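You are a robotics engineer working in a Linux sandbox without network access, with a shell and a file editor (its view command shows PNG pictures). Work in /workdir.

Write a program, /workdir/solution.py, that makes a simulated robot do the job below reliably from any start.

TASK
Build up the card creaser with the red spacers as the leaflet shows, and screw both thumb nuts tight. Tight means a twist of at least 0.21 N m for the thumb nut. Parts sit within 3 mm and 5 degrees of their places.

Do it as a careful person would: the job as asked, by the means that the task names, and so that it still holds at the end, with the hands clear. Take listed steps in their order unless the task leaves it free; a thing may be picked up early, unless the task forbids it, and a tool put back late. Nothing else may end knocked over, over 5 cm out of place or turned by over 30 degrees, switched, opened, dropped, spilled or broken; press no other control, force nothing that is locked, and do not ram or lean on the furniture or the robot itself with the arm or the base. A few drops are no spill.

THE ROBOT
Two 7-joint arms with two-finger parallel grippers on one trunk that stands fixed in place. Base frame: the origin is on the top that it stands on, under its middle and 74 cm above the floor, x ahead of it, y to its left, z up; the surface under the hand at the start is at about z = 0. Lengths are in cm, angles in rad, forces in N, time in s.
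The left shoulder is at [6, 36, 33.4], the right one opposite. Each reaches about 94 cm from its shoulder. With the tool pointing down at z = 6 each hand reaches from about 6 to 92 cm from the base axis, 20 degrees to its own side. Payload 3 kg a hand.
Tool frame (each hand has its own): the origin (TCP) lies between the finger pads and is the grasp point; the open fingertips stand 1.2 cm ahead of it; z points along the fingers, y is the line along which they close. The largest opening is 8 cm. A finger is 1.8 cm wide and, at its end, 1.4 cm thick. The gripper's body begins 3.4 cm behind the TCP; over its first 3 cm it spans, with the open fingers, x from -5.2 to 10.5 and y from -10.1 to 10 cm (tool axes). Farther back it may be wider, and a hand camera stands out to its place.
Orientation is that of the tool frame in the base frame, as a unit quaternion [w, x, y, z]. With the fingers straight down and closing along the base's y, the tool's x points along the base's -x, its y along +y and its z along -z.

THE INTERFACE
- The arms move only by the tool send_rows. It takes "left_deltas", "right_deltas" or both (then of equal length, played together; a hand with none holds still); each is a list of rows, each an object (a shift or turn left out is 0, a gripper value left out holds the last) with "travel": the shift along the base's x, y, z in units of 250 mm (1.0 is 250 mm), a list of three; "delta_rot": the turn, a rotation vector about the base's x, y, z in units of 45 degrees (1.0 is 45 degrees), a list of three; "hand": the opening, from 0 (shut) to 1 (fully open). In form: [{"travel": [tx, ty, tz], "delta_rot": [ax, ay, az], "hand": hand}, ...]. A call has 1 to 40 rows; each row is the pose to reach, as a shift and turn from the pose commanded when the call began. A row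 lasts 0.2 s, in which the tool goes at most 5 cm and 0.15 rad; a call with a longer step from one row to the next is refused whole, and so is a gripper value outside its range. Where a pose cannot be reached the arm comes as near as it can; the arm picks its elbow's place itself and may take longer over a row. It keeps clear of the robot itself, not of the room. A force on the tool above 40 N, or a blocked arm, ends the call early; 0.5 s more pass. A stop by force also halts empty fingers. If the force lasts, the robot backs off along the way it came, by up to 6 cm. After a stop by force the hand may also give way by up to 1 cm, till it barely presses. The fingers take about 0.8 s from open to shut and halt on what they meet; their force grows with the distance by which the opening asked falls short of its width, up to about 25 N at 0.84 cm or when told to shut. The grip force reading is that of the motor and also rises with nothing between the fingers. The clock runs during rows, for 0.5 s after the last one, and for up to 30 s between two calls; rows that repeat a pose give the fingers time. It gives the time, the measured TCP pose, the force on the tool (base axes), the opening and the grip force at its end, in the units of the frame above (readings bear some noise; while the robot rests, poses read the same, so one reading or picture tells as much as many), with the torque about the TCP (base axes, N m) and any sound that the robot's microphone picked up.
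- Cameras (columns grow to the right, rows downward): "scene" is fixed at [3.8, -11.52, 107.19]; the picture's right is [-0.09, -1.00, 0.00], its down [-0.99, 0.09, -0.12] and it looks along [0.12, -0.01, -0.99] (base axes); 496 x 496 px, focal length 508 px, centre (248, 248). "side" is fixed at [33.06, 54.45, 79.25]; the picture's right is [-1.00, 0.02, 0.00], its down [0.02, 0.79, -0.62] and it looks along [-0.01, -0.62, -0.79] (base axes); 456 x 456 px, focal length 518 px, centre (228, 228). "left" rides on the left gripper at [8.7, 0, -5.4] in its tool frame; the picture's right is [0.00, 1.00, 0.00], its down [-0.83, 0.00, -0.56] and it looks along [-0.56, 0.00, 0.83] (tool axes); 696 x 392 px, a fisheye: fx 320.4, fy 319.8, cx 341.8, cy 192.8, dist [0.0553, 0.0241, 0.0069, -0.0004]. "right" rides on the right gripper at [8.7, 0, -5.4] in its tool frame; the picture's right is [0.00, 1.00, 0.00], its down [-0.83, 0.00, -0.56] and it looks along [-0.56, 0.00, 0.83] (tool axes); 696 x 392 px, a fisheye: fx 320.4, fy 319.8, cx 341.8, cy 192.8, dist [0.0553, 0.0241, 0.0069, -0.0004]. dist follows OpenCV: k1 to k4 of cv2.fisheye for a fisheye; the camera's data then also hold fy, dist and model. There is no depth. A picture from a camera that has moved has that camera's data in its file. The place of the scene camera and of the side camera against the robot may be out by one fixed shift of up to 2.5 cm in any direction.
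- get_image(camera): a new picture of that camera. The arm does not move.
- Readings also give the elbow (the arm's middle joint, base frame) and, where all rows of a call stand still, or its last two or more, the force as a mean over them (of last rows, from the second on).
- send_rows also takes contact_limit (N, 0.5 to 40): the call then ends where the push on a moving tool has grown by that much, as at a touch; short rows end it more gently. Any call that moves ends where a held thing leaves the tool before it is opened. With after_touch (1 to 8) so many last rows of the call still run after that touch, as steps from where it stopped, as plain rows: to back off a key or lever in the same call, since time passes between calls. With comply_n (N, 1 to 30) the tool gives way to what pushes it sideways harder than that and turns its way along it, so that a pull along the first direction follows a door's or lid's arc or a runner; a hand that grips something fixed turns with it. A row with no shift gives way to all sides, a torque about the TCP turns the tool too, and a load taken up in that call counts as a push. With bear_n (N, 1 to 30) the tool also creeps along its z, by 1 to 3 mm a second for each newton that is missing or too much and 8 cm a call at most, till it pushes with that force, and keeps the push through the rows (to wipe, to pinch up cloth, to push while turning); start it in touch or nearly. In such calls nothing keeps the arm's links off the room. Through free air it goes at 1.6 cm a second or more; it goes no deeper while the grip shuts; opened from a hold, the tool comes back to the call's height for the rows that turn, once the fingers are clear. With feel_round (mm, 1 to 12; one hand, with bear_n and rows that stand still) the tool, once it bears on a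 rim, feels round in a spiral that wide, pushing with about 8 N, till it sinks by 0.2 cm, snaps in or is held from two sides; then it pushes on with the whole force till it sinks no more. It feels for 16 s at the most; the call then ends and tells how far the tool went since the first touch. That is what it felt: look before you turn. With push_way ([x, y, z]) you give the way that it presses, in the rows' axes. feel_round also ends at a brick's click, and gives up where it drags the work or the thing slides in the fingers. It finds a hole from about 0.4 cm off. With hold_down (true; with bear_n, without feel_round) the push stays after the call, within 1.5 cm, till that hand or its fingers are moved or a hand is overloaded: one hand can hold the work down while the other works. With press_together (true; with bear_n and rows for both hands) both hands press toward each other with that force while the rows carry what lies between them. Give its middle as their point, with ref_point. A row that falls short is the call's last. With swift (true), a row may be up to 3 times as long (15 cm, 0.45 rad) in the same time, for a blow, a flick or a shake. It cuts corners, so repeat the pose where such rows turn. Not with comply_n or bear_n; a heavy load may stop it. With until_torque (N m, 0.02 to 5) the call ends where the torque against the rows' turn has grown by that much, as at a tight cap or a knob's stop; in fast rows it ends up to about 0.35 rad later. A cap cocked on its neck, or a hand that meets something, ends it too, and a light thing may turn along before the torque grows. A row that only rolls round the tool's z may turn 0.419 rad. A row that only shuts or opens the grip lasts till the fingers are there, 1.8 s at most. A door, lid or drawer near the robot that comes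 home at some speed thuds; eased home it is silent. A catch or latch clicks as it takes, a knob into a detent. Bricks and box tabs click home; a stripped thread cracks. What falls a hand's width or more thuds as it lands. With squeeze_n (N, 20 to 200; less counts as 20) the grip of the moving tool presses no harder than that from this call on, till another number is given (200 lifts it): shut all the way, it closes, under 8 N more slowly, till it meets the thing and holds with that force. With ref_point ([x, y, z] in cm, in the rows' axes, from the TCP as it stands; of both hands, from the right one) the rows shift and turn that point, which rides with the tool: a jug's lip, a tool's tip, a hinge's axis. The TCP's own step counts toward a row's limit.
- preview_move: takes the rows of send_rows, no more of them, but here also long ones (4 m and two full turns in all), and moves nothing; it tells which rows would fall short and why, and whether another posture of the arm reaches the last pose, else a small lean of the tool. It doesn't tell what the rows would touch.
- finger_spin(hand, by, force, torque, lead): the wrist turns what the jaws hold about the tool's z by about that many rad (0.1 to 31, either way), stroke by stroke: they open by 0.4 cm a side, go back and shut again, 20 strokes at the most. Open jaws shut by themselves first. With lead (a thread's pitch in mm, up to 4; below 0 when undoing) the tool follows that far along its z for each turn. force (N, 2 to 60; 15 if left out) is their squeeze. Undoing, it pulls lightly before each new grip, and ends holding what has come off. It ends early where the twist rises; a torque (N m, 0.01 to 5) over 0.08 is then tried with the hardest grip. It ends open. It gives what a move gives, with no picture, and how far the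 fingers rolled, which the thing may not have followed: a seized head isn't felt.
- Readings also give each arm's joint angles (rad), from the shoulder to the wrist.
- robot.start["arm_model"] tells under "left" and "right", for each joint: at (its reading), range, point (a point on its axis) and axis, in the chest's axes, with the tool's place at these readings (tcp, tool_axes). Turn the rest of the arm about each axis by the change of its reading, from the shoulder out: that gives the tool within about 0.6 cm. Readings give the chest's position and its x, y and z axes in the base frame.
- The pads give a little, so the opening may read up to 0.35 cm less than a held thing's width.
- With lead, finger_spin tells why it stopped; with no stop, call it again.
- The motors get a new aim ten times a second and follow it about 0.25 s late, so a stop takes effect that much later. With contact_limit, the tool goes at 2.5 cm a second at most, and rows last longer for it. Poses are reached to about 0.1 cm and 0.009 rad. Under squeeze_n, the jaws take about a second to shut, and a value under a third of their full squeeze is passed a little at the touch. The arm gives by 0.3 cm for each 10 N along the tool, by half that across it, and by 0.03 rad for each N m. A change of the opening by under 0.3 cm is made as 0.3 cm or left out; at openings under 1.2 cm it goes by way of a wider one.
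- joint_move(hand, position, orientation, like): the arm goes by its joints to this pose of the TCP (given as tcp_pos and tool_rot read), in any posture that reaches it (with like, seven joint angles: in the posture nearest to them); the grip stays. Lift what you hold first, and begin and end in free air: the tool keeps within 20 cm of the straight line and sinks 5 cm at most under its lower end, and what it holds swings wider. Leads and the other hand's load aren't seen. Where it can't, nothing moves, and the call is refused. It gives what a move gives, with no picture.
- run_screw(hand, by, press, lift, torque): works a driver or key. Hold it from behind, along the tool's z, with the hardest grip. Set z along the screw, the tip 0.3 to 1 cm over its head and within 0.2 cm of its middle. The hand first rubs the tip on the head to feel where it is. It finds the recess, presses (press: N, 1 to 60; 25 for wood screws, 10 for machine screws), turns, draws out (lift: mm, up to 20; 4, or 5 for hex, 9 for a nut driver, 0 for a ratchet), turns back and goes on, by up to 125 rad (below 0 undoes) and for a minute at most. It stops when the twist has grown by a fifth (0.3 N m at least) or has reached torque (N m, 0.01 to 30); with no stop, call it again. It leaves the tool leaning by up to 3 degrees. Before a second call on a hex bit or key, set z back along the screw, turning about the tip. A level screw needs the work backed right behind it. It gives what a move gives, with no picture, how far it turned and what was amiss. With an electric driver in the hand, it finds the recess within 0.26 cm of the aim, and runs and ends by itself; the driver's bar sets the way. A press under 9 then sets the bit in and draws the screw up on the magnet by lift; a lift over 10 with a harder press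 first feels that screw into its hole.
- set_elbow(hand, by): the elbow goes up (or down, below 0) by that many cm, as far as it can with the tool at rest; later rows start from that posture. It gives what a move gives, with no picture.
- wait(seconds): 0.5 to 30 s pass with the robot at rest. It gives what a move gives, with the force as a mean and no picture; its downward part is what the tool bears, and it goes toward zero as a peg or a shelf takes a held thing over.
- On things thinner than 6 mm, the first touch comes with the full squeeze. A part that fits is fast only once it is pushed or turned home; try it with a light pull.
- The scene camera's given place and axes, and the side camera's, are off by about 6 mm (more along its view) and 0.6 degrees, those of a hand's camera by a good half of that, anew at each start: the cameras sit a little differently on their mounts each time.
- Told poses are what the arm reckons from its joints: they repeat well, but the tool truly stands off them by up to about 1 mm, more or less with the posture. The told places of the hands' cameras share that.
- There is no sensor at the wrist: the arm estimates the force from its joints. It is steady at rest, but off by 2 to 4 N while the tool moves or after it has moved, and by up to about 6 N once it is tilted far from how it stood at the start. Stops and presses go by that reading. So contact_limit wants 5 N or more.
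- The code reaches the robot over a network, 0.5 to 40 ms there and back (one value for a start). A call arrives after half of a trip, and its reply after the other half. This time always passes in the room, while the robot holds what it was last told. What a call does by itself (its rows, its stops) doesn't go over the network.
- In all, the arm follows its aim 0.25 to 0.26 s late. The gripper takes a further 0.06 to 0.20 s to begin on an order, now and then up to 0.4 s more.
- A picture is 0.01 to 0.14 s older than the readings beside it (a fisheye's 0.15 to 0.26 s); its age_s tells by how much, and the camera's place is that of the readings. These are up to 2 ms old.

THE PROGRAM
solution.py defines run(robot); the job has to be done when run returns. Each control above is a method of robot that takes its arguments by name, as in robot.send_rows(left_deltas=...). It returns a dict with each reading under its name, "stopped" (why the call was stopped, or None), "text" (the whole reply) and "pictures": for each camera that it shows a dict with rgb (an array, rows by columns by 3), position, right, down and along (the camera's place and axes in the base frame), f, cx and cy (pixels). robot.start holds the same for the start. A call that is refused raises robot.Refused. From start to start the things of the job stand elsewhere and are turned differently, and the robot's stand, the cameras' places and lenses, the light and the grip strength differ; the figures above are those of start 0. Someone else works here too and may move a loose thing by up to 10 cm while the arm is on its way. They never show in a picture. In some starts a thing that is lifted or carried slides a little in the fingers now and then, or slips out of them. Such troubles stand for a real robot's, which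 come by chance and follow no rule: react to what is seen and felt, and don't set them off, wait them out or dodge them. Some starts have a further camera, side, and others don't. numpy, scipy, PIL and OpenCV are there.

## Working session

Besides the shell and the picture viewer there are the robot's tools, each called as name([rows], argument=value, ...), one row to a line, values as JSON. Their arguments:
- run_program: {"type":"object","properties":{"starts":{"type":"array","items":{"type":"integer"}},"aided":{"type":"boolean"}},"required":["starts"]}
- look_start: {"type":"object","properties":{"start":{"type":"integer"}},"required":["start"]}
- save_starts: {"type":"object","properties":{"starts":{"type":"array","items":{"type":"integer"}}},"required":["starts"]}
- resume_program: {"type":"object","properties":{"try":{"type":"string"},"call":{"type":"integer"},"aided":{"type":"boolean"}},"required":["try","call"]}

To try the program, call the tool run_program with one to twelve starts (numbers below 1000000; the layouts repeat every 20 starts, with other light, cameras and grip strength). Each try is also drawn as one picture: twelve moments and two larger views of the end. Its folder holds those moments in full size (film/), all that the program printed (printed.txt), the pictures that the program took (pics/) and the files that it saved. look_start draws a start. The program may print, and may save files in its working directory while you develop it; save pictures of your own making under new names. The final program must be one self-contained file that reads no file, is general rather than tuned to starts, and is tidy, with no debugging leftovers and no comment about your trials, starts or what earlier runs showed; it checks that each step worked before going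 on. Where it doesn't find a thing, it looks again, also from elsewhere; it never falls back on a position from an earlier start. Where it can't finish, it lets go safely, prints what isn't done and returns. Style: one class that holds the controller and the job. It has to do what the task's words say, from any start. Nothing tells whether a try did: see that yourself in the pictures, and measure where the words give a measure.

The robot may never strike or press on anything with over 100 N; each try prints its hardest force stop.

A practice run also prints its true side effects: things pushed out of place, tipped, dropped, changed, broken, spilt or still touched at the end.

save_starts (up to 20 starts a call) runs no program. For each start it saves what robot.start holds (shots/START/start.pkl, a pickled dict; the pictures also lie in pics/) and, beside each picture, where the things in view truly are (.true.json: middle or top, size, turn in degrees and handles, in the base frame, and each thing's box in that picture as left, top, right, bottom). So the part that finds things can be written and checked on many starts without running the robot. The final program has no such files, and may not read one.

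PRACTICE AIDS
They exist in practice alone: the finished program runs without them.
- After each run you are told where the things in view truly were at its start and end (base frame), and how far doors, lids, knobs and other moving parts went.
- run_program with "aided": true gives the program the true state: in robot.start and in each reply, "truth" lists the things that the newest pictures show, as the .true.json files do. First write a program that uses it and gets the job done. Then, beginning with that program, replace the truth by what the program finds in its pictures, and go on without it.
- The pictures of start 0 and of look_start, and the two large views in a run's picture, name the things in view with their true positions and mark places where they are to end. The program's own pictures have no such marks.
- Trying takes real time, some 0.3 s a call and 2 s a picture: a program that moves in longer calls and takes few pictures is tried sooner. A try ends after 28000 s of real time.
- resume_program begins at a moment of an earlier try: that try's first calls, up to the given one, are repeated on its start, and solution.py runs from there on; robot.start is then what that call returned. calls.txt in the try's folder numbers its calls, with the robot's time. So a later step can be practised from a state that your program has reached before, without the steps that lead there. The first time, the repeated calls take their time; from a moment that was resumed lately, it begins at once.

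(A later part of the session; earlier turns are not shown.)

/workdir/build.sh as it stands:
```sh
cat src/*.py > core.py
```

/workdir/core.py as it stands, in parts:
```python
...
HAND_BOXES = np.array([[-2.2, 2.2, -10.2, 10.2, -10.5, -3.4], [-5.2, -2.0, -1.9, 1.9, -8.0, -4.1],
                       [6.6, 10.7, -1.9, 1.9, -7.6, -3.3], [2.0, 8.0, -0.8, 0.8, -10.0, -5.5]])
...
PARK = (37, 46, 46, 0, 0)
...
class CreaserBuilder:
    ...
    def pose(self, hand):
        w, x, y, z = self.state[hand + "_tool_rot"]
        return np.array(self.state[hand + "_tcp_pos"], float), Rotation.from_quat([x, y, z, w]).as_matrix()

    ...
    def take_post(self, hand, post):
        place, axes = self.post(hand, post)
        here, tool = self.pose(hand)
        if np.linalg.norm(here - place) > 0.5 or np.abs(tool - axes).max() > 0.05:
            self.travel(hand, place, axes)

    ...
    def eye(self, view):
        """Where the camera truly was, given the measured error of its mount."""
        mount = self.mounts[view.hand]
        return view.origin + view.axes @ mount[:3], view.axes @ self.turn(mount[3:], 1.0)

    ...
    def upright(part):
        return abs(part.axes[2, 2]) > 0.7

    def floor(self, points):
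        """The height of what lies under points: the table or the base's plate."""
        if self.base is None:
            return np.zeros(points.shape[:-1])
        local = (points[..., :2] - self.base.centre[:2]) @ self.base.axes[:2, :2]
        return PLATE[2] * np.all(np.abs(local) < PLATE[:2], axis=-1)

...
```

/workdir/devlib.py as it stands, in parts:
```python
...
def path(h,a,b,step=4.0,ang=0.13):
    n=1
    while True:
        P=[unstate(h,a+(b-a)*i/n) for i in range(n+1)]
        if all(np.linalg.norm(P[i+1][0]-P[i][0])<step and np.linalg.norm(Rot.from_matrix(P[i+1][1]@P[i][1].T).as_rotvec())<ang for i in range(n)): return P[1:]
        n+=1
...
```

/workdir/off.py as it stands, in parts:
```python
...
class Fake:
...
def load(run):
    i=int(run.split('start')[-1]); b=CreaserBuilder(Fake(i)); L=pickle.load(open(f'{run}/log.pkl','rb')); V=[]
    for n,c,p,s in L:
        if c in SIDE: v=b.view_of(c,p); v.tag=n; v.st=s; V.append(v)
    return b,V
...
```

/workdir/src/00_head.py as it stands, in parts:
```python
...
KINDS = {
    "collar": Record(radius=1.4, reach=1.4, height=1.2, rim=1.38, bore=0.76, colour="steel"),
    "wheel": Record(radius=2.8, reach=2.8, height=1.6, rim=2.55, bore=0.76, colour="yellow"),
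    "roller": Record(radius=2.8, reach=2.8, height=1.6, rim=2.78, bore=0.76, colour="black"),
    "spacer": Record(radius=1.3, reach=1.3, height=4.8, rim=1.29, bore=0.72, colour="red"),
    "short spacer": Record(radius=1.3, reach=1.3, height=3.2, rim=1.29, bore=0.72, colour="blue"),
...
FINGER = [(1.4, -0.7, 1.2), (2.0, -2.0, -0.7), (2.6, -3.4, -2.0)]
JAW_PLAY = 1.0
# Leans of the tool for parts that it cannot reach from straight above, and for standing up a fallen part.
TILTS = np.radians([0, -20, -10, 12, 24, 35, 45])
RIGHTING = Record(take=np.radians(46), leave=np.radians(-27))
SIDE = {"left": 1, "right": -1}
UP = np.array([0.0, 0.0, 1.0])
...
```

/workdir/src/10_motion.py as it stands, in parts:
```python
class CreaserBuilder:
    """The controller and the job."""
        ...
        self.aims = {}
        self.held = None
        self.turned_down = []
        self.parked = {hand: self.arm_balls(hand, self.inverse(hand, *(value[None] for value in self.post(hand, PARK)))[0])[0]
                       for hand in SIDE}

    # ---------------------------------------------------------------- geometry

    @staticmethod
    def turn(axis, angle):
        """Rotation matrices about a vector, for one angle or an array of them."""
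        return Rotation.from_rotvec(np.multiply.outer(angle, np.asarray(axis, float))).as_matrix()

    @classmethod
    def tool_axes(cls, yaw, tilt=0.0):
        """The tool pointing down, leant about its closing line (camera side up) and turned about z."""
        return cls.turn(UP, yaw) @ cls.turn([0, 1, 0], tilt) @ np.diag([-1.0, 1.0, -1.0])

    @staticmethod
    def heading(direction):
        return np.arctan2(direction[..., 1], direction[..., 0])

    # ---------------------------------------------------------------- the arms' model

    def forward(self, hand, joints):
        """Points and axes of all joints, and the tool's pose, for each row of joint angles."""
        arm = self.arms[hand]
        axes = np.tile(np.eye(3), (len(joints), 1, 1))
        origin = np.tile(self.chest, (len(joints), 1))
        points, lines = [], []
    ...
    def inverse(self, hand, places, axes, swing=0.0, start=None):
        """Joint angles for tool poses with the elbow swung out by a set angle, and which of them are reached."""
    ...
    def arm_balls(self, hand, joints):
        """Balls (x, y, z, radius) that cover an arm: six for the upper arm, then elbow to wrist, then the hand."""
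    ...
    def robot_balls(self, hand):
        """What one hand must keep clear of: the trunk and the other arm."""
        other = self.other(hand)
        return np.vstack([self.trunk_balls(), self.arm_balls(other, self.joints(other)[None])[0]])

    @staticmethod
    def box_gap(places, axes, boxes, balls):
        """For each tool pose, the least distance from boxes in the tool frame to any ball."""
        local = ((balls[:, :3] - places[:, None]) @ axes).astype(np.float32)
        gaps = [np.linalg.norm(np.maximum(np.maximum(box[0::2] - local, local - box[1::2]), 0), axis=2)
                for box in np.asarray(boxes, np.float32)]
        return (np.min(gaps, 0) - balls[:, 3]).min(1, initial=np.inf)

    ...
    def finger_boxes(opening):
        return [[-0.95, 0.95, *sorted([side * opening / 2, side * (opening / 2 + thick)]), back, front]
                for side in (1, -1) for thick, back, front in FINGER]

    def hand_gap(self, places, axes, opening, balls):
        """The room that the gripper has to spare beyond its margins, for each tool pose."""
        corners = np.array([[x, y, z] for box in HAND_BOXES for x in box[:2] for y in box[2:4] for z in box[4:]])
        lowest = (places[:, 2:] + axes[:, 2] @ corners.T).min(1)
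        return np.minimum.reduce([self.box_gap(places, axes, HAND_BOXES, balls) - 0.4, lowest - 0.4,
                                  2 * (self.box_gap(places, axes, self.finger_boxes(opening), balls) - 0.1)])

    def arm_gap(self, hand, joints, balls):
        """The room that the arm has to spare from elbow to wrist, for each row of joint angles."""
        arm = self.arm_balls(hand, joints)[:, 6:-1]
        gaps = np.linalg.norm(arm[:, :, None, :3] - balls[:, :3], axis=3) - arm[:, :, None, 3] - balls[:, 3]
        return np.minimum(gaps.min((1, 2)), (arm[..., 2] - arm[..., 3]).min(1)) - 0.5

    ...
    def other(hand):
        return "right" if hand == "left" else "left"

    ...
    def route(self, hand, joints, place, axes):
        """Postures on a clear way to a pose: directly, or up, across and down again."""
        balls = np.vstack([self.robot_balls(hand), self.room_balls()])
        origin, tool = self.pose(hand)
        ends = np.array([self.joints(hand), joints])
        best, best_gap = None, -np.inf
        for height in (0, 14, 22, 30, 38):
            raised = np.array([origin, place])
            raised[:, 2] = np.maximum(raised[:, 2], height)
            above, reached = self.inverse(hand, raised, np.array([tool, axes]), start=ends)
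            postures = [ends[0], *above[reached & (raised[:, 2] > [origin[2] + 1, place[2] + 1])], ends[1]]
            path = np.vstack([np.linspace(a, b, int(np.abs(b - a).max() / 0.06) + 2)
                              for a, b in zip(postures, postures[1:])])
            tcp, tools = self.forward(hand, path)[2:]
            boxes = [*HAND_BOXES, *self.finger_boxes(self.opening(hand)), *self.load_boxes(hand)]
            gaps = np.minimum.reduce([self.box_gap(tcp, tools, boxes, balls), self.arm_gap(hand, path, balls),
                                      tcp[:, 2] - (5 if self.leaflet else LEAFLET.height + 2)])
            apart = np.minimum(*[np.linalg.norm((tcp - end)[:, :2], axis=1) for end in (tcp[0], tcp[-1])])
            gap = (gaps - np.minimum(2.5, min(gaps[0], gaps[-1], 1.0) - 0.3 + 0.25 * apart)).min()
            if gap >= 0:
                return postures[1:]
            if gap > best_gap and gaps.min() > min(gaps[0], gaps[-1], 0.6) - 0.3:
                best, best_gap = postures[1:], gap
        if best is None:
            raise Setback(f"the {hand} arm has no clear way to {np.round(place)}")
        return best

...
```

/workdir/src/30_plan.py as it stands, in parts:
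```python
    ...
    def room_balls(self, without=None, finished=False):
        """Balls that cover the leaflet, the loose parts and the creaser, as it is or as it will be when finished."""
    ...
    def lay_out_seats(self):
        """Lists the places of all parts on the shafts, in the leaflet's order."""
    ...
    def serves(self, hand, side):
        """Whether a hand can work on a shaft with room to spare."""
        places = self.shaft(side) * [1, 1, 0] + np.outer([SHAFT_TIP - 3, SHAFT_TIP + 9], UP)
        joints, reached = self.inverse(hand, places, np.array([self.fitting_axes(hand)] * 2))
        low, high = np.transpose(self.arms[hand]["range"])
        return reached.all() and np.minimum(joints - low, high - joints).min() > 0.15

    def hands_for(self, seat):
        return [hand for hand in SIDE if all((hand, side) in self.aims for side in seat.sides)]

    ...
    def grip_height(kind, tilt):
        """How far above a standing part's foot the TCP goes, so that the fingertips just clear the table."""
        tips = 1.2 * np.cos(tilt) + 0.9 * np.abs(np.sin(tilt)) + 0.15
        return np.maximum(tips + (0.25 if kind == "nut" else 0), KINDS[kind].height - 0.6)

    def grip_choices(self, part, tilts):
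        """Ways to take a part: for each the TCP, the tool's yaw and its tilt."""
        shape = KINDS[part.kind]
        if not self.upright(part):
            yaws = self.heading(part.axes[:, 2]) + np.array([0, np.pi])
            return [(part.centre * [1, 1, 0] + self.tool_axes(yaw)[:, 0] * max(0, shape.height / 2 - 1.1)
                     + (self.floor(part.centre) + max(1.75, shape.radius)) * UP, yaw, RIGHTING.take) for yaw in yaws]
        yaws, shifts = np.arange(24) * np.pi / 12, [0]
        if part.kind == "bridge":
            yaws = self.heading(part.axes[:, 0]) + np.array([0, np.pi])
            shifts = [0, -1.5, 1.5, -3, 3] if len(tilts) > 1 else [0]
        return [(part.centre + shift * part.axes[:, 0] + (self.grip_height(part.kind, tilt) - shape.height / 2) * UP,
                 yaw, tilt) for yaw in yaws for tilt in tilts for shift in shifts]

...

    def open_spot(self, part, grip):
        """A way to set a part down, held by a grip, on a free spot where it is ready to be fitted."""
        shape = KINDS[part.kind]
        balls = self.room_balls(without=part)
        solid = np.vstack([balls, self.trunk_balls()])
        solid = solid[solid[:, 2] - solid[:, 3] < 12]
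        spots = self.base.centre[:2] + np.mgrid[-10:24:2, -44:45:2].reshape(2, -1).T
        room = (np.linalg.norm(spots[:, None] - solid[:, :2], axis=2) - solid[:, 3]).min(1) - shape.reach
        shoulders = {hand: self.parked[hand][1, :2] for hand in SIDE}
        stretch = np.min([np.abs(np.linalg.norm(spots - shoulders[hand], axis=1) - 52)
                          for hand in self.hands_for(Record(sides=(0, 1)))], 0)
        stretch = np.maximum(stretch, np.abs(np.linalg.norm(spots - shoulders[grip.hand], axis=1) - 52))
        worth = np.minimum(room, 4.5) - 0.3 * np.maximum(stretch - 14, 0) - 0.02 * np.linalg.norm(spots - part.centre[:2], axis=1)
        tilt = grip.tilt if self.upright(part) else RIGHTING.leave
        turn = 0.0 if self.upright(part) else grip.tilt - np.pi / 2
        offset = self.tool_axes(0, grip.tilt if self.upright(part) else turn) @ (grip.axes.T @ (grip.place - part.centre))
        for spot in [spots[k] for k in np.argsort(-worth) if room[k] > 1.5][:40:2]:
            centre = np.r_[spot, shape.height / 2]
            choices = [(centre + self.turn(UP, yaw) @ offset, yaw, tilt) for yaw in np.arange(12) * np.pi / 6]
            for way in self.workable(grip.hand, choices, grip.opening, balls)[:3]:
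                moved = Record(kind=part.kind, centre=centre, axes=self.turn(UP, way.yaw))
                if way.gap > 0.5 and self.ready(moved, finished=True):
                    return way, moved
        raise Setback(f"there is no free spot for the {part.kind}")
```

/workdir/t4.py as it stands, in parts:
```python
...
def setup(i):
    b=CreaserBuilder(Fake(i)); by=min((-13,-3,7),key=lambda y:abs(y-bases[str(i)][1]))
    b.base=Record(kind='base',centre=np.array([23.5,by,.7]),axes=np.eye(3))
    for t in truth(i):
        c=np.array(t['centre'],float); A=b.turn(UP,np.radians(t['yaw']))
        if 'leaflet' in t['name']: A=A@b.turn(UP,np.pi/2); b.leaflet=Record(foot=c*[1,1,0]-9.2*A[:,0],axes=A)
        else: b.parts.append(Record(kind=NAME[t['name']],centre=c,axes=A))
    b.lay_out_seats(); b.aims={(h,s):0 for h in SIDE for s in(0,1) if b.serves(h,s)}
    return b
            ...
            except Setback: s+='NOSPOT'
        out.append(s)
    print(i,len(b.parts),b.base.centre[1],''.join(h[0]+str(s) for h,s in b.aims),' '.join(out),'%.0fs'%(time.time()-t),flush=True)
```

```bash
cd /workdir; cat > t8.py <<'E'
from off import *
D=[]
for r in (6,7,11): D+=pickle.load(open(f'runs/015_start{r}/oracle.pkl','rb'))[0]
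def ok(t): return 2 if 'every row is in reach' in t else 1 if 'nother posture' in t and 'no other' not in t.lower() else 0
b=CreaserBuilder(Fake(6))
S=[d for d in D if abs(d[1][1])<=6]; O=np.array([ok(d[-1]) for d in S]); print(len(S),np.bincount(O))
P=np.array([d[1] for d in S]); A=np.array([b.tool_axes(d[2],d[3]) for d in S])
for H in (2,4,6,8,10,14):
  for mode in ('all','nofinger'):
    B=np.array([(0,0,z,0) for z in np.arange(0,H+.1,.5)]); g=b.box_gap(P,A,[*HAND_BOXES,*(b.finger_boxes(4.8) if mode=='all' else [])],B)
    best=min((np.sum((g>r)&(O==0))+np.sum((g<=r)&(O>0)),r) for r in np.arange(2,9,.1))
    print(H,mode,best,np.sort(g[O>0])[:6].round(1),np.sort(g[O==0])[-8:].round(1))
B=np.array([(0,0,z,0) for z in np.arange(0,8.1,.5)])
for k in range(4):
    g=b.box_gap(P,A,HAND_BOXES[k:k+1],B); print(k,np.sort(g[O>0])[:8].round(1))
for d,o in zip(S,O):
    if abs(abs(d[2])-np.pi)<.7 and d[1][0]<11.5 and d[3]<.1: print(o,d[0],d[1].round(1),np.degrees(d[2:4]).round(),d[-1][:0])
E
python3 t8.py
```

```text
444 [ 32  12 400]
2 all (np.int64(22), np.float64(5.100000000000003)) [3.6 4.5 4.6 4.7 4.8 4.8] [5.3 5.3 5.4 5.6 5.7 5.7 6.5 6.7]
2 nofinger (np.int64(25), np.float64(4.700000000000003)) [3.6 4.5 4.6 4.7 4.8 4.8] [5.6 5.8 6.1 6.1 6.1 6.3 6.5 6.7]
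4 all (np.int64(24), np.float64(3.6000000000000014)) [3.3 3.4 3.5 3.7 3.7 3.7] [4.5 4.5 4.8 5.1 5.2 5.2 5.6 5.8]
4 nofinger (np.int64(24), np.float64(3.6000000000000014)) [3.3 3.4 3.5 3.7 3.7 3.7] [4.5 4.8 5.1 5.2 5.2 5.3 5.6 5.8]
6 all (np.int64(23), np.float64(3.300000000000001)) [3.  3.1 3.3 3.4 3.4 3.4] [4.2 4.5 4.5 4.8 4.9 4.9 5.  5.3]
6 nofinger (np.int64(23), np.float64(3.300000000000001)) [3.  3.1 3.3 3.4 3.4 3.4] [4.2 4.5 4.8 4.9 4.9 5.  5.  5.3]
8 all (np.int64(25), np.float64(3.300000000000001)) [2.  2.8 3.  3.  3.1 3.3] [4.2 4.5 4.5 4.8 4.9 4.9 5.  5.3]
8 nofinger (np.int64(25), np.float64(3.300000000000001)) [2.  2.8 3.  3.  3.1 3.3] [4.2 4.5 4.6 4.8 4.9 4.9 5.  5.3]
10 all (np.int64(28), np.float64(3.000000000000001)) [1.5 2.6 2.8 3.  3.  3.1] [4.2 4.5 4.5 4.8 4.9 4.9 5.  5.3]
10 nofinger (np.int64(28), np.float64(3.000000000000001)) [1.5 2.6 2.8 3.  3.  3.1] [4.2 4.5 4.6 4.8 4.9 4.9 5.  5.3]
14 all (np.int64(28), np.float64(3.200000000000001)) [1.5 2.4 2.8 2.9 3.  3.1] [4.2 4.5 4.5 4.8 4.9 4.9 5.  5.3]
14 nofinger (np.int64(28), np.float64(3.200000000000001)) [1.5 2.4 2.8 2.9 3.  3.1] [4.2 4.5 4.6 4.8 4.9 4.9 5.  5.3]
0 [3.  3.  3.1 3.4 3.4 3.4 3.4 3.5]
1 [4.4 4.6 5.2 5.4 5.4 5.5 5.5 5.5]
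2 [2.  2.8 3.3 3.4 3.6 3.7 3.7 3.8]
3 [4.7 5.  5.5 5.6 5.6 5.7 5.8 5.9]
2 left [10.7 -3.4  1.6] [148. -17.] 
2 left [10.2  1.   1.6] [143. -17.] 
2 left [ 9.8 -2.2  1.6] [-154.   -8.] 
2 left [ 9.3 -4.4  1.6] [171. -18.] 
2 left [9.2 4.6 1.6] [-172.  -10.] 
2 left [9.2 4.2 1.6] [-171.  -20.] 
2 left [11.4 -2.1  1.6] [160. -18.] 
2 left [10.2 -3.1  1.6] [-164.   -8.] 
2 left [10.3  1.9  1.6] [-170.  -22.] 
2 left [ 9.3 -3.4  1.6] [-173.  -19.] 
2 right [11.4 -1.3  1.6] [143. -13.] 
2 right [10.5  4.2  1.6] [158. -18.] 
2 right [9.3 2.9 1.6] [-172.  -22.] 
2 right [11.   4.3  1.6] [170.  -7.] 
2 left [ 9.2 -3.1  1.6] [156. -21.] 
2 left [11.   0.8  1.6] [-147.  -12.] 
2 left [10.4 -3.9  1.6] [163.  -6.] 
2 left [10.5  1.1  1.6] [150. -13.] 
2 left [10.7 -2.   1.6] [-154.  -17.] 
2 left [9.5 1.9 1.6] [157. -20.] 
2 left [ 9.  -4.   1.6] [146. -21.] 
2 left [10.2  2.3  1.6] [176. -21.] 
2 right [ 9.3 -4.3  1.6] [175. -22.] 
2 right [10.3 -1.4  1.6] [-179.  -16.] 
2 right [10.2 -5.   1.6] [156. -18.] 
2 right [11.2 -2.6  1.6] [-149.    0.] 
2 left [9.1 4.5 1.6] [175. -11.] 
2 left [ 8.9 -4.2  1.6] [178.  -0.] 
2 left [9.7 3.8 1.6] [151. -18.] 
2 right [11.3  4.8  1.6] [-158.   -7.] 
2 right [9.  3.7 1.6] [-160.  -16.] 
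2 right [8.9 3.2 1.6] [150. -19.] 
2 right [9.4 1.2 1.6] [145. -17.] 
2 right [10.1  1.9  1.6] [-170.  -18.] 
```

```bash
cd /workdir; python3 - <<'E'
import re
p='src/10_motion.py'; s=open(p).read()
a=s.index("    @staticmethod\n    def trunk_balls"); b=s.index("    @staticmethod\n    def box_gap")
s=s[:a]+'''    @staticmethod
    def trunk_balls(guard=0.0):
        """Balls that cover the camera post and the arms' feet, round which the robot keeps a further guard."""
        balls = [(0, 0, z, radius) for z, radius in [(0.5, 4.5), (2, 4.5), (3.5, 4.6), (7, 2.6)]]
        balls += [(x, y, 9.65, 1) for x in np.arange(6.3, -8, -1) for y in (-1.75, -0.9, 0, 0.9, 1.75) if x > 5 or abs(y) > 1]
        balls += [(-0.37 * k, 0, 10 + k, 2.7) for k in range(0, 70, 4)]
        for y in (36, -36):
            feet = [(6, y, 1, 7.5), (6, y, 7, 6.8), (-2, y, 6, 6.5)]
            feet += [(x, y + aside, 1.5, 6) for x in (-3, 2) for aside in (-3.5, 3.5)]
            balls += [(*place, radius + guard) for *place, radius in feet]
            balls += [(6, y, z, 6 + 1.5 * guard) for z in (14, 20, 26, 33)]
        return np.array(balls, float)

'''+s[b:]
s=s.replace('''        balls = np.vstack([self.robot_balls(hand), self.room_balls()])
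''','''        other = self.other(hand)
        balls = np.vstack([self.trunk_balls(ARM_GUARD), self.arm_balls(other, self.joints(other)[None])[0], self.room_balls()])
''')
open(p,'w').write(s)
p='src/00_head.py'; s=open(p).read()
s=s.replace('''JAW_PLAY = 1.0
''','''JAW_PLAY = 1.0
# How far the robot keeps its hand and its arm off the arms' feet.
HAND_GUARD, ARM_GUARD = 2.8, 1.4
''')
open(p,'w').write(s)
p='src/30_plan.py'; s=open(p).read()
a=s.index("    def grip_choices"); b=s.index("    def open_spot")
s=s[:a]+'''    def grip_choices(self, part, tilts, fine):
        """Ways to take a part: for each the TCP, the tool's yaw and its tilt."""
        shape = KINDS[part.kind]
        if not self.upright(part):
            yaws = self.heading(part.axes[:, 2]) + np.array([0, np.pi])
            return [(part.centre * [1, 1, 0] + self.tool_axes(yaw)[:, 0] * max(0, shape.height / 2 - 1.1)
                     + (self.floor(part.centre) + max(1.75, shape.radius)) * UP, yaw, RIGHTING.take) for yaw in yaws]
        yaws, shifts = np.linspace(0, 2 * np.pi, 48 if fine else 24, endpoint=False), [0, 0.45, -0.45] if fine else [0]
        if part.kind == "bridge":
            yaws = self.heading(part.axes[:, 0]) + np.array([0, np.pi])
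            shifts = [0, -1.5, 1.5, -3, 3] if len(tilts) > 1 else [0]
        foot = part.centre - shape.height / 2 * UP
        lifts = [0, 0.35 * min(1, shape.height - 1)] if fine else [0]
        return [(foot + [shift * np.cos(yaw), shift * np.sin(yaw), self.grip_height(part.kind, tilt) + lift], yaw, tilt)
                for yaw in yaws for tilt in tilts for shift in shifts for lift in lifts]

    def workable(self, hand, choices, opening, balls, swing=0.0):
        """Those of the choices that a hand reaches without touching anything, the best first."""
        places, yaws, tilts = map(np.array, zip(*choices))
        axes = self.tool_axes(yaws, tilts)
        backs = places - APPROACH * axes[:, :, 2]
        parked = self.parked[self.other(hand)] + [0, 0, 0, ARM_GUARD]
        near = np.vstack([balls, self.trunk_balls(HAND_GUARD), parked])
        near = near[np.linalg.norm(near[:, :3] - places.mean(0), axis=1) - near[:, 3] < 24]
        keep, gaps = np.arange(len(places)), np.full(len(places), np.inf)
        for share in (0, 0.25, 0.6, 1):
            stops = places[keep] + share * (backs - places)[keep]
            gaps[keep] = np.minimum(gaps[keep], self.hand_gap(stops, axes[keep], opening, near))
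            keep = np.flatnonzero(gaps > 0)
            if not len(keep):
                return []
        low, reached_low = self.inverse(hand, places[keep], axes[keep], swing)
        high, reached_high = self.inverse(hand, backs[keep], axes[keep], start=low)
        tall = np.vstack([balls[balls[:, 2] + balls[:, 3] > 3], self.trunk_balls(ARM_GUARD), parked])
        gaps = np.minimum.reduce([gaps[keep], self.arm_gap(hand, low, tall), self.arm_gap(hand, high, tall)])
        limits = np.array(self.arms[hand]["range"])
        slack = np.abs(np.array([low, high])[..., None] - limits).min((0, 2, 3))
        scores = (np.minimum(gaps, 1.5) + 3 * np.minimum(slack, 0.3) - 0.8 * np.abs(tilts[keep])
                  - 0.08 * np.abs(high[:, 6] + 0.6) - 0.1 * np.linalg.norm(places[keep, :2] - places[:, :2].mean(0), axis=1))
        return [Record(hand=hand, place=places[k], axes=axes[k], yaw=yaws[k], tilt=tilts[k], opening=opening,
                       joints=high[n], gap=gaps[n], score=scores[n])
                for n in np.argsort(-scores) if gaps[n] > 0 and reached_low[n] and reached_high[n] for k in [keep[n]]]

    def grips(self, part, hands, tilts=(0.0,), fine=False, swing=0.0, finished=False):
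        """Workable grips on a part, the best first, leaving out any like those that the robot turned down."""
        balls = self.room_balls(without=part, finished=finished)
        choices = self.grip_choices(part, tilts, fine)
        grips = [grip for hand in hands
                 for grip in self.workable(hand, choices, 2 * KINDS[part.kind].radius + JAW_PLAY, balls, swing)]
        grips = [grip for grip in grips if not any(
            grip.hand == bad.hand and np.linalg.norm(grip.place - bad.place) < 1 and np.abs(grip.axes - bad.axes).max() < 0.2
            and abs(grip.joints[2] - bad.joints[2]) < 0.2 for bad in self.turned_down)]
        return sorted(grips, key=lambda grip: -grip.score)

    def ready(self, part, finished=False):
        """Whether a part can be taken from straight above by a hand that serves both shafts."""
        hands = self.hands_for(Record(sides=(0, 1)))
        return self.upright(part) and bool(self.grips(part, hands, finished=finished))

    def awkward_grip(self, part, finished=False):
        """The best grip by either hand, sought ever more widely: leant, off the middle, with the elbow swung out."""
        best = None
        for tilts, fine, swings in [(TILTS, False, [0]), (FINE_TILTS, True, [0]), (TILTS, False, [0.5, -0.5, 1, -1])]:
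            for swing in swings:
                for grip in self.grips(part, SIDE, tilts, fine, swing, finished)[:1]:
                    best = grip if best is None or grip.score > best.score else best
            if best is not None and best.gap > 0.5:
                break
        return best

'''+s[b:]
s=s.replace('''SHAFT_TIP + 9], UP)''','''SHAFT_TIP + 6.5], UP)''').replace('min() > 0.15','min() > 0.1')
open(p,'w').write(s)
p='src/00_head.py'; s=open(p).read()
s=s.replace('''RIGHTING =''','''FINE_TILTS = np.radians([0, -25, -20, -15, -10, -5, 8, 16, 24, 32, 40, 48])
RIGHTING =''').replace('''JAW_PLAY = 1.0
''','''JAW_PLAY = 1.0
APPROACH = 7.0
''')
open(p,'w').write(s)
s=open('t4.py').read()
a=s.index("        G=b.awk"); b=s.index("        out.append")
s=s[:a]+'''        g=b.awkward_grip(p,True)
        if g is None or g.gap<.5: s+='!' if g is None else '?'; g=b.awkward_grip(p)
        if g is None: s+='NONE'
        else:
            s+=f'{g.hand[0]}/t{np.degrees(g.tilt):.0f}/g{g.gap:.1f}'+(f'/sw{g.joints[2]:.1f}' if abs(g.joints[2])>.1 else '')
            try: w,m=b.open_spot(p,g)
            except Setback: s+='NOSPOT'
'''+s[b:]
s=s.replace("    b.lay_out_seats()","    if b.leaflet is None: b.leaflet=Record(foot=np.array([48.,0,0]),axes=np.eye(3))\n    b.lay_out_seats()")
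open('t4.py','w').write(s)
E
sh build.sh; export OMP_NUM_THREADS=1; (python3 t4.py 0 1 2 3 4 5 6 7 8 9 > o1.txt 2>&1 &  python3 t4.py 10 11 12 13 14 15 16 17 18 19 > o2.txt 2>&1; wait); cat o1.txt o2.txt
```

```text
0 14 -3.0 l0l1r0r1 wheel[18, 22]r/t-10/g2.2 spacer[30, -46]l/t24/g1.7 collar[10, -24]!NONE collar[16, 1]R?l/t12/g0.5 7s
1 14 7.0 l1r0r1 wheel[7, 12]r/t24/g1.8 wheel[45, 44]l/t0/g4.2 spacer[24, -14]l/t0/g4.4 spacer[27, 27]r/t-20/g1.9 roller[33, -29]l/t0/g4.2 collar[12, -18]l/t-10/g2.5 collar[31, 38]l/t35/g1.6 5s
2 14 -3.0 l0l1r0r1 wheel[25, 36]l/t35/g1.5 spacer[10, 17]r/t-10/g2.3 collar[11, 10]r/t24/g1.0 collar[14, 26]!NONE collar[36, -42]r/t24/g2.8 nut[17, -22]l/t-10/g1.2 5s
3 14 7.0 l1r0r1 wheel[8, 13]r/t24/g1.4 wheel[28, 32]r/t24/g1.1 spacer[32, -25]l/t0/g5.5 spacer[36, 33]r/t-10/g3.8 bridge[42, 2]r/t24/g1.0 collar[13, 6]r/t-5/g1.0 nut[29, -2]Rr/t-10/g0.6 6s
4 14 -13.0 l0l1 wheel[23, 27]r/t35/g1.6 spacer[24, 12]r/t0/g5.7 spacer[33, -43]l/t-20/g2.3 roller[7, -19]l/t-10/g1.7 roller[17, -29]!NONE bridge[49, -40]r/t12/g1.9 7s
5 13 -3.0 l0l1r0r1 wheel[11, 6]r/t12/g1.0 collar[30, -5]Rr/t-15/g0.7 nut[15, -20]l/t-20/g0.9 4s
6 14 -3.0 l0l1r0r1 wheel[10, 1]!r/t-20/g0.1 nut[36, -44]r/t24/g3.1 5s
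7 14 -3.0 l0l1r0r1 wheel[8, 23]?r/t-20/g0.1 spacer[28, 34]r/t-20/g1.6 roller[11, 0]!r/t-20/g0.0 nut[15, -25]l/t-20/g0.5 8s
8 14 -13.0 l0l1 wheel[23, 11]r/t0/g2.2 spacer[33, -37]l/t-10/g1.7 roller[42, -43]r/t12/g2.0 bridge[20, -33]l/t0/g1.4 2s
9 13 -3.0 l0l1r0r1 collar[14, 3]R?r/t0/g0.9 4s
10 14 7.0 l1r0r1 wheel[16, 21]?r/t-5/g1.2 spacer[24, 33]r/t45/g1.9 roller[13, -7]l/t0/g1.9 collar[22, -13]l/t0/g2.7 collar[32, 38]l/t35/g1.6 nut[27, -20]l/t0/g2.8 9s
11 14 -3.0 l0l1r0r1 wheel[6, 14]r/t35/g0.8 collar[11, 2]?r/t-15/g0.2 collar[13, -5]R?l/t-10/g1.0 collar[14, -23]l/t-20/g0.6 11s
12 14 -3.0 l0l1r0r1 spacer[34, 38]r/t-20/g2.0 collar[19, -38]?l/t-20/g0.5 collar[32, -5]Rl/t-10/g0.9 nut[12, 3]Rr/t-10/g0.6 6s
13 14 7.0 l1r0r1 wheel[33, 45]l/t24/g2.8 spacer[16, 30]!NONE spacer[23, -20]l/t0/g4.7 bridge[31, 0]?l/t0/g0.4/sw0.5 collar[8, -15]l/t0/g1.7 collar[12, 12]r/t12/g1.6 collar[17, -30]!NONE collar[27, 27]r/t-10/g1.5 nut[13, -3]l/t24/g1.4 7s
14 14 -13.0 l0l1 wheel[31, 28]r/t-10/g1.7 bridge[34, -45]r/t35/g1.6 collar[12, -21]l/t-10/g0.9 collar[34, -37]r/t24/g1.6 2s
15 14 -3.0 l0l1r0r1 wheel[20, 39]?r/t48/g0.0NOSPOT wheel[32, 34]r/t-10/g1.7 spacer[16, 21]r/t-10/g1.9 roller[12, -18]l/t-10/g2.2 bridge[14, 3]?r/t35/g0.3 6s
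16 13 -3.0 l0l1r0r1 spacer[20, 26]r/t45/g2.1 bridge[9, -12]l/t8/g1.0 collar[11, 22]r/t-20/g0.6 2s
17 14 -3.0 l0l1r0r1 roller[35, -47]r/t24/g2.8 bridge[8, 10]l/t-20/g0.5 nut[4, -11]l/t-10/g1.5 nut[42, -12]r/t24/g0.7 3s
18 13 -13.0 l0l1 wheel[10, 13]r/t-10/g1.6 spacer[14, -24]l/t-15/g1.2 bridge[31, -5]r/t24/g0.6 collar[3, -19]l/t-10/g1.1 4s
19 14 7.0 l1r0r1 wheel[14, 9]r/t-5/g1.4 wheel[31, 36]r/t-10/g1.7 spacer[20, 39]?r/t-20/g0.0/sw1.0 spacer[29, -32]l/t0/g2.4 roller[14, -13]l/t0/g3.1 collar[4, 22]r/t-20/g0.5 10s
```

```bash
cd /workdir; cat > solution.py <<'E'
import sys,time,pickle; sys.path.insert(0,'/workdir')
from core import *
def run(robot):
    b=CreaserBuilder(robot); rng=np.random.default_rng(int(abs(robot.start['left_tcp_pos'][0])*100)); out=[]
    for h in sorted(SIDE,key=lambda h:-SIDE[h]*b.pose(h)[0][1]): b.take_post(h,PARK)
    t0=time.time()
    for h in SIDE:
        s=SIDE[h]; B=b.trunk_balls(); B=B[B[:,1]*s>20]
        N=6000; r=rng.uniform(10,20,N); a=rng.uniform(-1.6,.6,N)*s; P=np.c_[6+r*np.cos(a),36*s+r*np.sin(a),np.full(N,1.8)]
        tilt=np.radians(rng.uniform(-25,55,N)); yaw=a+np.where(tilt<0,np.pi,0)+rng.normal(0,.5,N); A=b.tool_axes(yaw,tilt)
        q,ok=b.inverse(h,P,A); gh=b.box_gap(P,A,[*HAND_BOXES,*b.finger_boxes(4.8)],B); ga=b.arm_gap(h,q,B)+.5
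        K=np.flatnonzero(ok&(np.minimum(gh,ga)>-1)&(np.minimum(gh,ga)<5))[:70]; print(len(K),ok.sum())
        for k in K:
            p=P[k]; p0,R0=b.pose(h); rv=Rotation.from_matrix(A[k]@R0.T).as_rotvec(); o=np.array([np.cos(a[k]),np.sin(a[k]),0])
            rows=[{'travel':list((x-p0)/25),'delta_rot':list(rv/(np.pi/4)),'hand':.6} for x in(p+12*o+[0,0,10],p-7*A[k][:,2],p)]
            try: t=robot.preview_move(**{h+'_deltas':rows})['text']
            except robot.Refused as e: t='REF '+str(e)
            out.append((h,p,yaw[k],tilt[k],q[k],gh[k],ga[k],t))
    pickle.dump((out,b.joints('left'),b.joints('right')),open('oracle.pkl','wb')); print(time.time()-t0)
E
python3 - <<'E'
from off import *
b=CreaserBuilder(Fake(6)); print(np.array(b.arms['left']['range']).T)
rng=np.random.default_rng(0); h='left'; s=1
N=6000; r=rng.uniform(10,24,N); a=rng.uniform(-1.6,.6,N)*s; P=np.c_[6+r*np.cos(a),36*s+r*np.sin(a),np.full(N,1.8)]
tilt=np.radians(rng.uniform(-25,55,N)); yaw=a+np.where(tilt<0,np.pi,0)+rng.normal(0,.5,N); A=b.tool_axes(yaw,tilt)
q,ok=b.inverse(h,P,A)
for t in range(-25,55,10):
    m=(np.degrees(tilt)>t)&(np.degrees(tilt)<t+10)&ok
    if m.any(): k=np.flatnonzero(m)[r[m].argmin()]; print(t,m.sum(),r[k].round(1),q[k])
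E
```

```text
[[-2.86 -1.73 -2.86  0.1  -2.86 -0.58 -3.65]
 [ 2.86  1.73  2.86  3.04  2.86  3.12  2.08]]
-25 94 21.2 [ 1.57  0.19  0.    2.97  1.1   0.37 -3.2 ]
-15 43 17.3 [-0.02  0.26  0.    2.97 -1.99  0.09 -2.15]
-5 50 16.0 [ 1.79  0.27  0.    2.97  2.2   0.08 -1.19]
5 96 16.5 [ 0.9   0.25  0.    2.97 -2.26  0.13  0.57]
15 91 20.8 [ 1.4   0.2   0.    2.98  1.59  0.31 -0.1 ]
25 278 16.9 [ 1.44  0.21  0.    2.97  0.28  0.57 -0.02]
35 495 12.3 [-0.22  0.27  0.    2.98 -0.17  0.68  0.02]
45 694 10.0 [ 1.23  0.33  0.    2.95  0.14  0.77 -0.02]
```

run_program(starts=[6,7,11])

```text
start 6: the program ran to its end; ended at 8 s after 143 calls; force stops 0; side effects: none; picture: runs/017_start6/film.png
truly, at the start (base frame, cm): steel collar middle [42.9, 9.3, 0.6], turned -168.0 degrees; creasing wheel middle [10.5, 1.2, 0.8], turned 166.0 degrees; long spacer middle [27.3, 23.1, 2.4], turned -35.0 degrees; creasing wheel middle [39.8, 23.6, 0.8], turned 141.0 degrees; steel collar middle [15.9, -16.5, 0.6], turned -104.0 degrees; steel collar middle [32.7, -22.3, 0.6], turned -99.0 degrees; rubber roller middle [26.0, -26.4, 0.8], turned -96.0 degrees; long spacer middle [22.4, -14.1, 2.4], turned 49.0 degrees; rubber roller middle [39.7, -27.5, 0.8], turned -161.0 degrees; steel collar middle [32.2, -15.9, 0.6], turned -160.0 degrees; shaft bridge middle [37.3, 3.3, 0.5], turned -176.0 degrees; thumb nut middle [17.9, 18.1, 0.9], turned 1.0 degrees; thumb nut middle [35.9, -43.8, 0.9], turned 119.0 degrees; creaser leaflet middle [58.6, 8.4, 13.3], turned -88.0 degrees; short spacer middle [25.0, -35.0, 1.6], turned -90.0 degrees
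truly, at the end (base frame, cm): steel collar middle [42.9, 9.3, 0.6], turned -168.0 degrees; creasing wheel middle [10.5, 1.2, 0.8], turned 166.0 degrees; long spacer middle [27.3, 23.1, 2.4], turned -35.0 degrees; creasing wheel middle [39.8, 23.6, 0.8], turned 141.0 degrees; steel collar middle [15.9, -16.5, 0.6], turned -104.0 degrees; steel collar middle [32.7, -22.3, 0.6], turned -99.0 degrees; rubber roller middle [26.0, -26.4, 0.8], turned -96.0 degrees; long spacer middle [22.4, -14.1, 2.4], turned 49.0 degrees; rubber roller middle [39.7, -27.5, 0.8], turned -161.0 degrees; steel collar middle [32.2, -15.9, 0.6], turned -160.0 degrees; shaft bridge middle [37.3, 3.3, 0.5], turned -176.0 degrees; thumb nut middle [17.9, 18.1, 0.9], turned 1.0 degrees; thumb nut middle [35.9, -43.8, 0.9], turned 119.0 degrees
70 1290
70 1285
33.12091064453125

start 7: the program ran to its end; ended at 9 s after 142 calls; force stops 0; side effects: none; picture: runs/017_start7/film.png
truly, at the start (base frame, cm): steel collar middle [35.2, 0.4, 0.6], turned 132.0 degrees; creasing wheel middle [7.5, 23.0, 0.8], turned 152.0 degrees; long spacer middle [28.5, 34.3, 2.4], turned 3.0 degrees; creasing wheel middle [22.6, 16.7, 0.8], turned 154.0 degrees; steel collar middle [38.2, 25.6, 0.6], turned 30.0 degrees; steel collar middle [37.1, -8.3, 0.6], turned 160.0 degrees; rubber roller middle [5.9, -13.0, 0.8], turned -68.0 degrees; long spacer middle [40.9, -44.5, 2.4], turned 70.0 degrees; rubber roller middle [10.6, -0.3, 0.8], turned 140.0 degrees; steel collar middle [41.9, -17.8, 0.6], turned 115.0 degrees; shaft bridge middle [33.2, -26.0, 0.5], turned 127.0 degrees; thumb nut middle [36.0, -13.8, 0.9], turned -5.0 degrees; thumb nut middle [15.2, -25.4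, 0.9], turned 73.0 degrees; creaser leaflet middle [57.0, -7.3, 13.3], turned -89.0 degrees; short spacer middle [25.0, -35.0, 1.6], turned -90.0 degrees
truly, at the end (base frame, cm): steel collar middle [35.2, 0.4, 0.6], turned 132.0 degrees; creasing wheel middle [7.5, 23.0, 0.8], turned 152.0 degrees; long spacer middle [28.5, 34.3, 2.4], turned 3.0 degrees; creasing wheel middle [22.6, 16.7, 0.8], turned 154.0 degrees; steel collar middle [38.2, 25.6, 0.6], turned 30.0 degrees; steel collar middle [37.1, -8.3, 0.6], turned 160.0 degrees; rubber roller middle [5.9, -13.0, 0.8], turned -68.0 degrees; long spacer middle [40.9, -44.5, 2.4], turned 70.0 degrees; rubber roller middle [10.6, -0.3, 0.8], turned 140.0 degrees; steel collar middle [41.9, -17.8, 0.6], turned 115.0 degrees; shaft bridge middle [33.2, -26.0, 0.5], turned 127.0 degrees; thumb nut middle [36.0, -13.8, 0.9], turned -5.0 degrees; thumb nut middle [15.2, -25.4, 0.9], turned 73.0 degrees
70 1334
70 1247
31.19880771636963

start 11: the program ran to its end; ended at 10 s after 143 calls; force stops 0; side effects: none; picture: runs/017_start11/film.png
truly, at the start (base frame, cm): steel collar middle [36.8, 5.3, 0.6], turned 71.0 degrees; creasing wheel middle [5.9, 14.2, 0.8], turned -52.0 degrees; long spacer middle [32.4, 19.4, 2.4], turned -1.0 degrees; creasing wheel middle [35.7, -4.4, 0.8], turned 109.0 degrees; steel collar middle [10.9, 2.1, 0.6], turned -26.0 degrees; steel collar middle [12.9, -4.9, 0.6], turned 96.0 degrees; rubber roller middle [27.5, -24.8, 0.8], turned -136.0 degrees; long spacer middle [17.3, -15.8, 2.4], turned 104.0 degrees; rubber roller middle [37.6, -17.2, 0.8], turned 37.0 degrees; steel collar middle [14.0, -23.3, 0.6], turned 11.0 degrees;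 shaft bridge middle [9.8, -12.6, 0.5], turned 134.0 degrees; thumb nut middle [36.6, 34.8, 0.9], turned -138.0 degrees; thumb nut middle [16.7, 11.0, 0.9], turned -165.0 degrees; creaser leaflet middle [55.9, -2.7, 13.3], turned -89.0 degrees; short spacer middle [25.0, -35.0, 1.6], turned -90.0 degrees
truly, at the end (base frame, cm): steel collar middle [36.8, 5.3, 0.6], turned 71.0 degrees; creasing wheel middle [5.9, 14.2, 0.8], turned -52.0 degrees; long spacer middle [32.4, 19.4, 2.4], turned -1.0 degrees; creasing wheel middle [35.7, -4.4, 0.8], turned 109.0 degrees; steel collar middle [10.9, 2.1, 0.6], turned -26.0 degrees; steel collar middle [12.9, -4.9, 0.6], turned 96.0 degrees; rubber roller middle [27.5, -24.8, 0.8], turned -136.0 degrees; long spacer middle [17.3, -15.8, 2.4], turned 104.0 degrees; rubber roller middle [37.6, -17.2, 0.8], turned 37.0 degrees; steel collar middle [14.0, -23.3, 0.6], turned 11.0 degrees; shaft bridge middle [9.8, -12.6, 0.5], turned 134.0 degrees; thumb nut middle [36.6, 34.8, 0.9], turned -138.0 degrees; thumb nut middle [16.7, 11.0, 0.9], turned -165.0 degrees
70 1296
70 1295
34.540456771850586
```

```bash
cd /workdir; cat > t9.py <<'E'
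from off import *
import re,collections
def ok(t): return 2 if 'every row is in reach' in t else 1 if 'nother posture' in t and 'no other' not in t.lower() else 0
D=[]
for r in (6,7,11): D+=pickle.load(open(f'runs/017_start{r}/oracle.pkl','rb'))[0]
O=np.array([ok(d[-1]) for d in D]); print(np.bincount(O))
b=CreaserBuilder(Fake(6)); T=b.trunk_balls(); T=T[np.abs(T[:,1])>20]
P=np.array([d[1] for d in D]); A=np.array([b.tool_axes(d[2],d[3]) for d in D])
bx=[*HAND_BOXES,*b.finger_boxes(4.8)]
for name,B in(('foot',T[T[:,2]<=7]),('col',T[T[:,2]>7])):
    for n,X in(('palm',bx[:1]),('motor',bx[1:2]),('cam',bx[2:3]),('fing',bx[4:])):
        g=b.box_gap(P,A,X,B); print(name,n,np.sort(g[O==2])[:6].round(1),np.sort(g[O==1])[:6].round(1),np.sort(g[O==0])[:3].round(1))
gh=np.array([d[5] for d in D])
for lo in np.arange(-1,5,.5): m=(gh>lo)&(gh<lo+.5); print(lo,np.bincount(O[m],minlength=3))
for o in (0,1): print([d[-1] for d,k in zip(D,O) if k==o][:2])
E
python3 t9.py
```

```text
[ 94  28 298]
foot palm [2.6 2.8 3.2 3.3 3.8 3.9] [1.9 2.6 2.8 3.8 4.  4. ] [0.1 0.1 0.6]
foot motor [7.9 8.2 8.3 8.5 8.7 8.7] [5.  5.3 5.5 6.  6.  7.2] [4.7 5.3 5.5]
foot cam [2.3 2.5 2.5 2.6 2.6 2.6] [2.7 3.1 3.2 3.4 3.4 3.5] [0.4 0.5 0.7]
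foot fing [1.6 2.  2.3 2.4 2.5 2.5] [1.6 2.  3.6 4.  4.2 4.3] [-1.  -0.7 -0.6]
col palm [6.5 6.6 6.9 7.  7.3 7.5] [5.1 5.2 5.5 5.5 7.6 7.9] [3.6 3.7 4.4]
col motor [13.2 13.2 13.5 13.5 13.7 13.8] [7.1 7.2 7.6 7.6 7.7 8.8] [11.2 11.4 11.5]
col cam [1.8 1.9 2.2 2.3 2.4 2.4] [2.6 2.7 3.1 3.4 3.7 3.9] [0.  0.2 0.3]
col fing [9.  9.2 9.6 9.6 9.7 9.7] [ 9.9 10.5 10.8 10.8 10.9 11. ] [7.3 7.5 7.6]
-1.0 [4 0 0]
-0.5 [5 0 0]
0.0 [9 0 0]
0.5 [17  0  0]
1.0 [19  0  0]
1.5 [21  2  3]
2.0 [12  1  9]
2.5 [ 0  2 25]
3.0 [ 2  3 25]
3.5 [ 0  4 32]
4.0 [ 0  3 31]
4.5 [ 1  3 47]
["left hand would fall short: row 3 (row 3: the arm would meet the robot's body; short by 5.1 cm and 0.0 rad; no clear posture reaches the last pose from here)", "left hand would fall short: row 1, 2, 3 (row 1: the arm would meet the robot's body; short by 3.2 cm and 0.105 rad; no clear posture reaches the last pose from here; it does with the tool turned by [0.192, 0.087, 0.14] rad about the base axes)"]
['left hand would fall short: row 1, 2, 3 (row 1: joint 2, 4 at its end (1 is at the shoulder); short by 26.6 cm and 0.628 rad; another posture of the arm reaches the last pose)', "left hand would fall short: row 2, 3 (row 2: the arm would meet the robot's body; short by 1.6 cm and 0.0 rad; another posture of the arm reaches the last pose)"]
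```

```bash
cd /workdir; python3 - <<'E'
p='src/10_motion.py'; s=open(p).read()
a=s.index("    @staticmethod\n    def trunk_balls"); b=s.index("    @staticmethod\n    def box_gap")
s=s[:a]+'''    @staticmethod
    def trunk_balls(hand=None, share=1.0):
        """Balls that cover the camera post and the arms' feet, with a share of the guard that a hand must keep."""
        balls = [(0, 0, z, radius) for z, radius in [(0.5, 4.5), (2, 4.5), (3.5, 4.6), (7, 2.6)]]
        balls += [(x, y, 9.65, 1) for x in np.arange(6.3, -8, -1) for y in (-1.75, -0.9, 0, 0.9, 1.75) if x > 5 or abs(y) > 1]
        balls += [(-0.37 * k, 0, 10 + k, 2.7) for k in range(0, 70, 4)]
        for arm, y in zip(SIDE, (36, -36)):
            foot, column = (0, 0) if hand is None else OWN_GUARD if arm == hand else OTHER_GUARD
            feet = [(6, y, 1, 7.5), (6, y, 7, 6.8), (-2, y, 6, 6.5)]
            feet += [(x, y + aside, 1.5, 6) for x in (-3, 2) for aside in (-3.5, 3.5)]
            balls += [(*place, radius + share * foot) for *place, radius in feet]
            balls += [(6, y, z, 6 + share * column) for z in (14, 20, 26, 33)]
        return np.array(balls, float)

'''+s[b:]
s=s.replace("self.trunk_balls(ARM_GUARD)","self.trunk_balls(hand, 0.5)")
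open(p,'w').write(s)
p='src/00_head.py'; s=open(p).read()
s=s.replace('''# How far the robot keeps its hand and its arm off the arms' feet.
HAND_GUARD, ARM_GUARD = 2.8, 1.4
''','''# How far the robot keeps a hand off the foot and the column of its own arm and of the other one.
OWN_GUARD, OTHER_GUARD = (2.0, 1.8), (2.8, 4.2)
''').replace("32, 40, 48])","32, 38, 44, 50, 60])")
open(p,'w').write(s)
p='src/30_plan.py'; s=open(p).read()
s=s.replace("+ [0, 0, 0, ARM_GUARD]","+ [0, 0, 0, 1.5]").replace("self.trunk_balls(HAND_GUARD)","self.trunk_balls(hand)").replace("self.trunk_balls(ARM_GUARD)","self.trunk_balls(hand, 0.5)")
open(p,'w').write(s)
s=open('t4.py').read()
s=s.replace("        out.append(s)","        if g is None or g.gap<.8 or '?' in s or '!' in s or 'NOS' in s: out.append(s)")
open('t4.py','w').write(s)
E
sh build.sh; export OMP_NUM_THREADS=1; (python3 t4.py 0 1 2 3 4 5 6 7 8 9 > o1.txt 2>&1 &  python3 t4.py 10 11 12 13 14 15 16 17 18 19 > o2.txt 2>&1; wait); cat o1.txt o2.txt
```

```text
0 14 -3.0 l0l1r0r1 collar[10, -24]!NONE collar[16, 1]R?l/t12/g0.5 8s
1 14 7.0 l1r0r1  5s
2 14 -3.0 l0l1r0r1 collar[14, 26]?l/t45/g0.1/sw-1.0NOSPOT 6s
3 14 7.0 l1r0r1 nut[29, -2]Rr/t-10/g0.6 7s
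4 14 -13.0 l0l1 roller[17, -29]?r/t44/g0.5 7s
5 13 -3.0 l0l1r0r1 collar[30, -5]Rr/t-15/g0.7 5s
6 14 -3.0 l0l1r0r1 wheel[10, 1]!r/t-20/g0.1 6s
7 14 -3.0 l0l1r0r1 wheel[8, 23]?r/t-20/g0.1 roller[11, 0]!r/t-20/g0.0 nut[15, -25]l/t-20/g0.5 10s
8 14 -13.0 l0l1  3s
9 13 -3.0 l0l1r0r1 collar[14, 3]R?r/t0/g0.9 5s
10 14 7.0 l1r0r1 wheel[16, 21]?r/t-5/g1.2 10s
11 14 -3.0 l0l1r0r1 wheel[6, 14]r/t35/g0.8 collar[11, 2]?r/t-15/g0.2 collar[13, -5]R?l/t-10/g1.0 collar[14, -23]l/t-20/g0.6 12s
12 14 -3.0 l0l1r0r1 collar[19, -38]?l/t-20/g0.5 nut[12, 3]Rr/t-10/g0.6 8s
13 14 7.0 l1r0r1 bridge[31, 0]?l/t0/g0.4/sw0.5 collar[17, -30]!NONE 7s
14 14 -13.0 l0l1  2s
15 14 -3.0 l0l1r0r1 wheel[20, 39]l/t44/g0.8 bridge[14, 3]!r/t35/g0.3 5s
16 13 -3.0 l0l1r0r1 collar[11, 22]r/t-20/g0.6 2s
17 14 -3.0 l0l1r0r1 bridge[8, 10]l/t-20/g0.5 nut[42, -12]r/t24/g0.7 3s
18 13 -13.0 l0l1 bridge[31, -5]r/t24/g0.6 4s
19 14 7.0 l1r0r1 collar[4, 22]r/t-20/g0.5 8s
```

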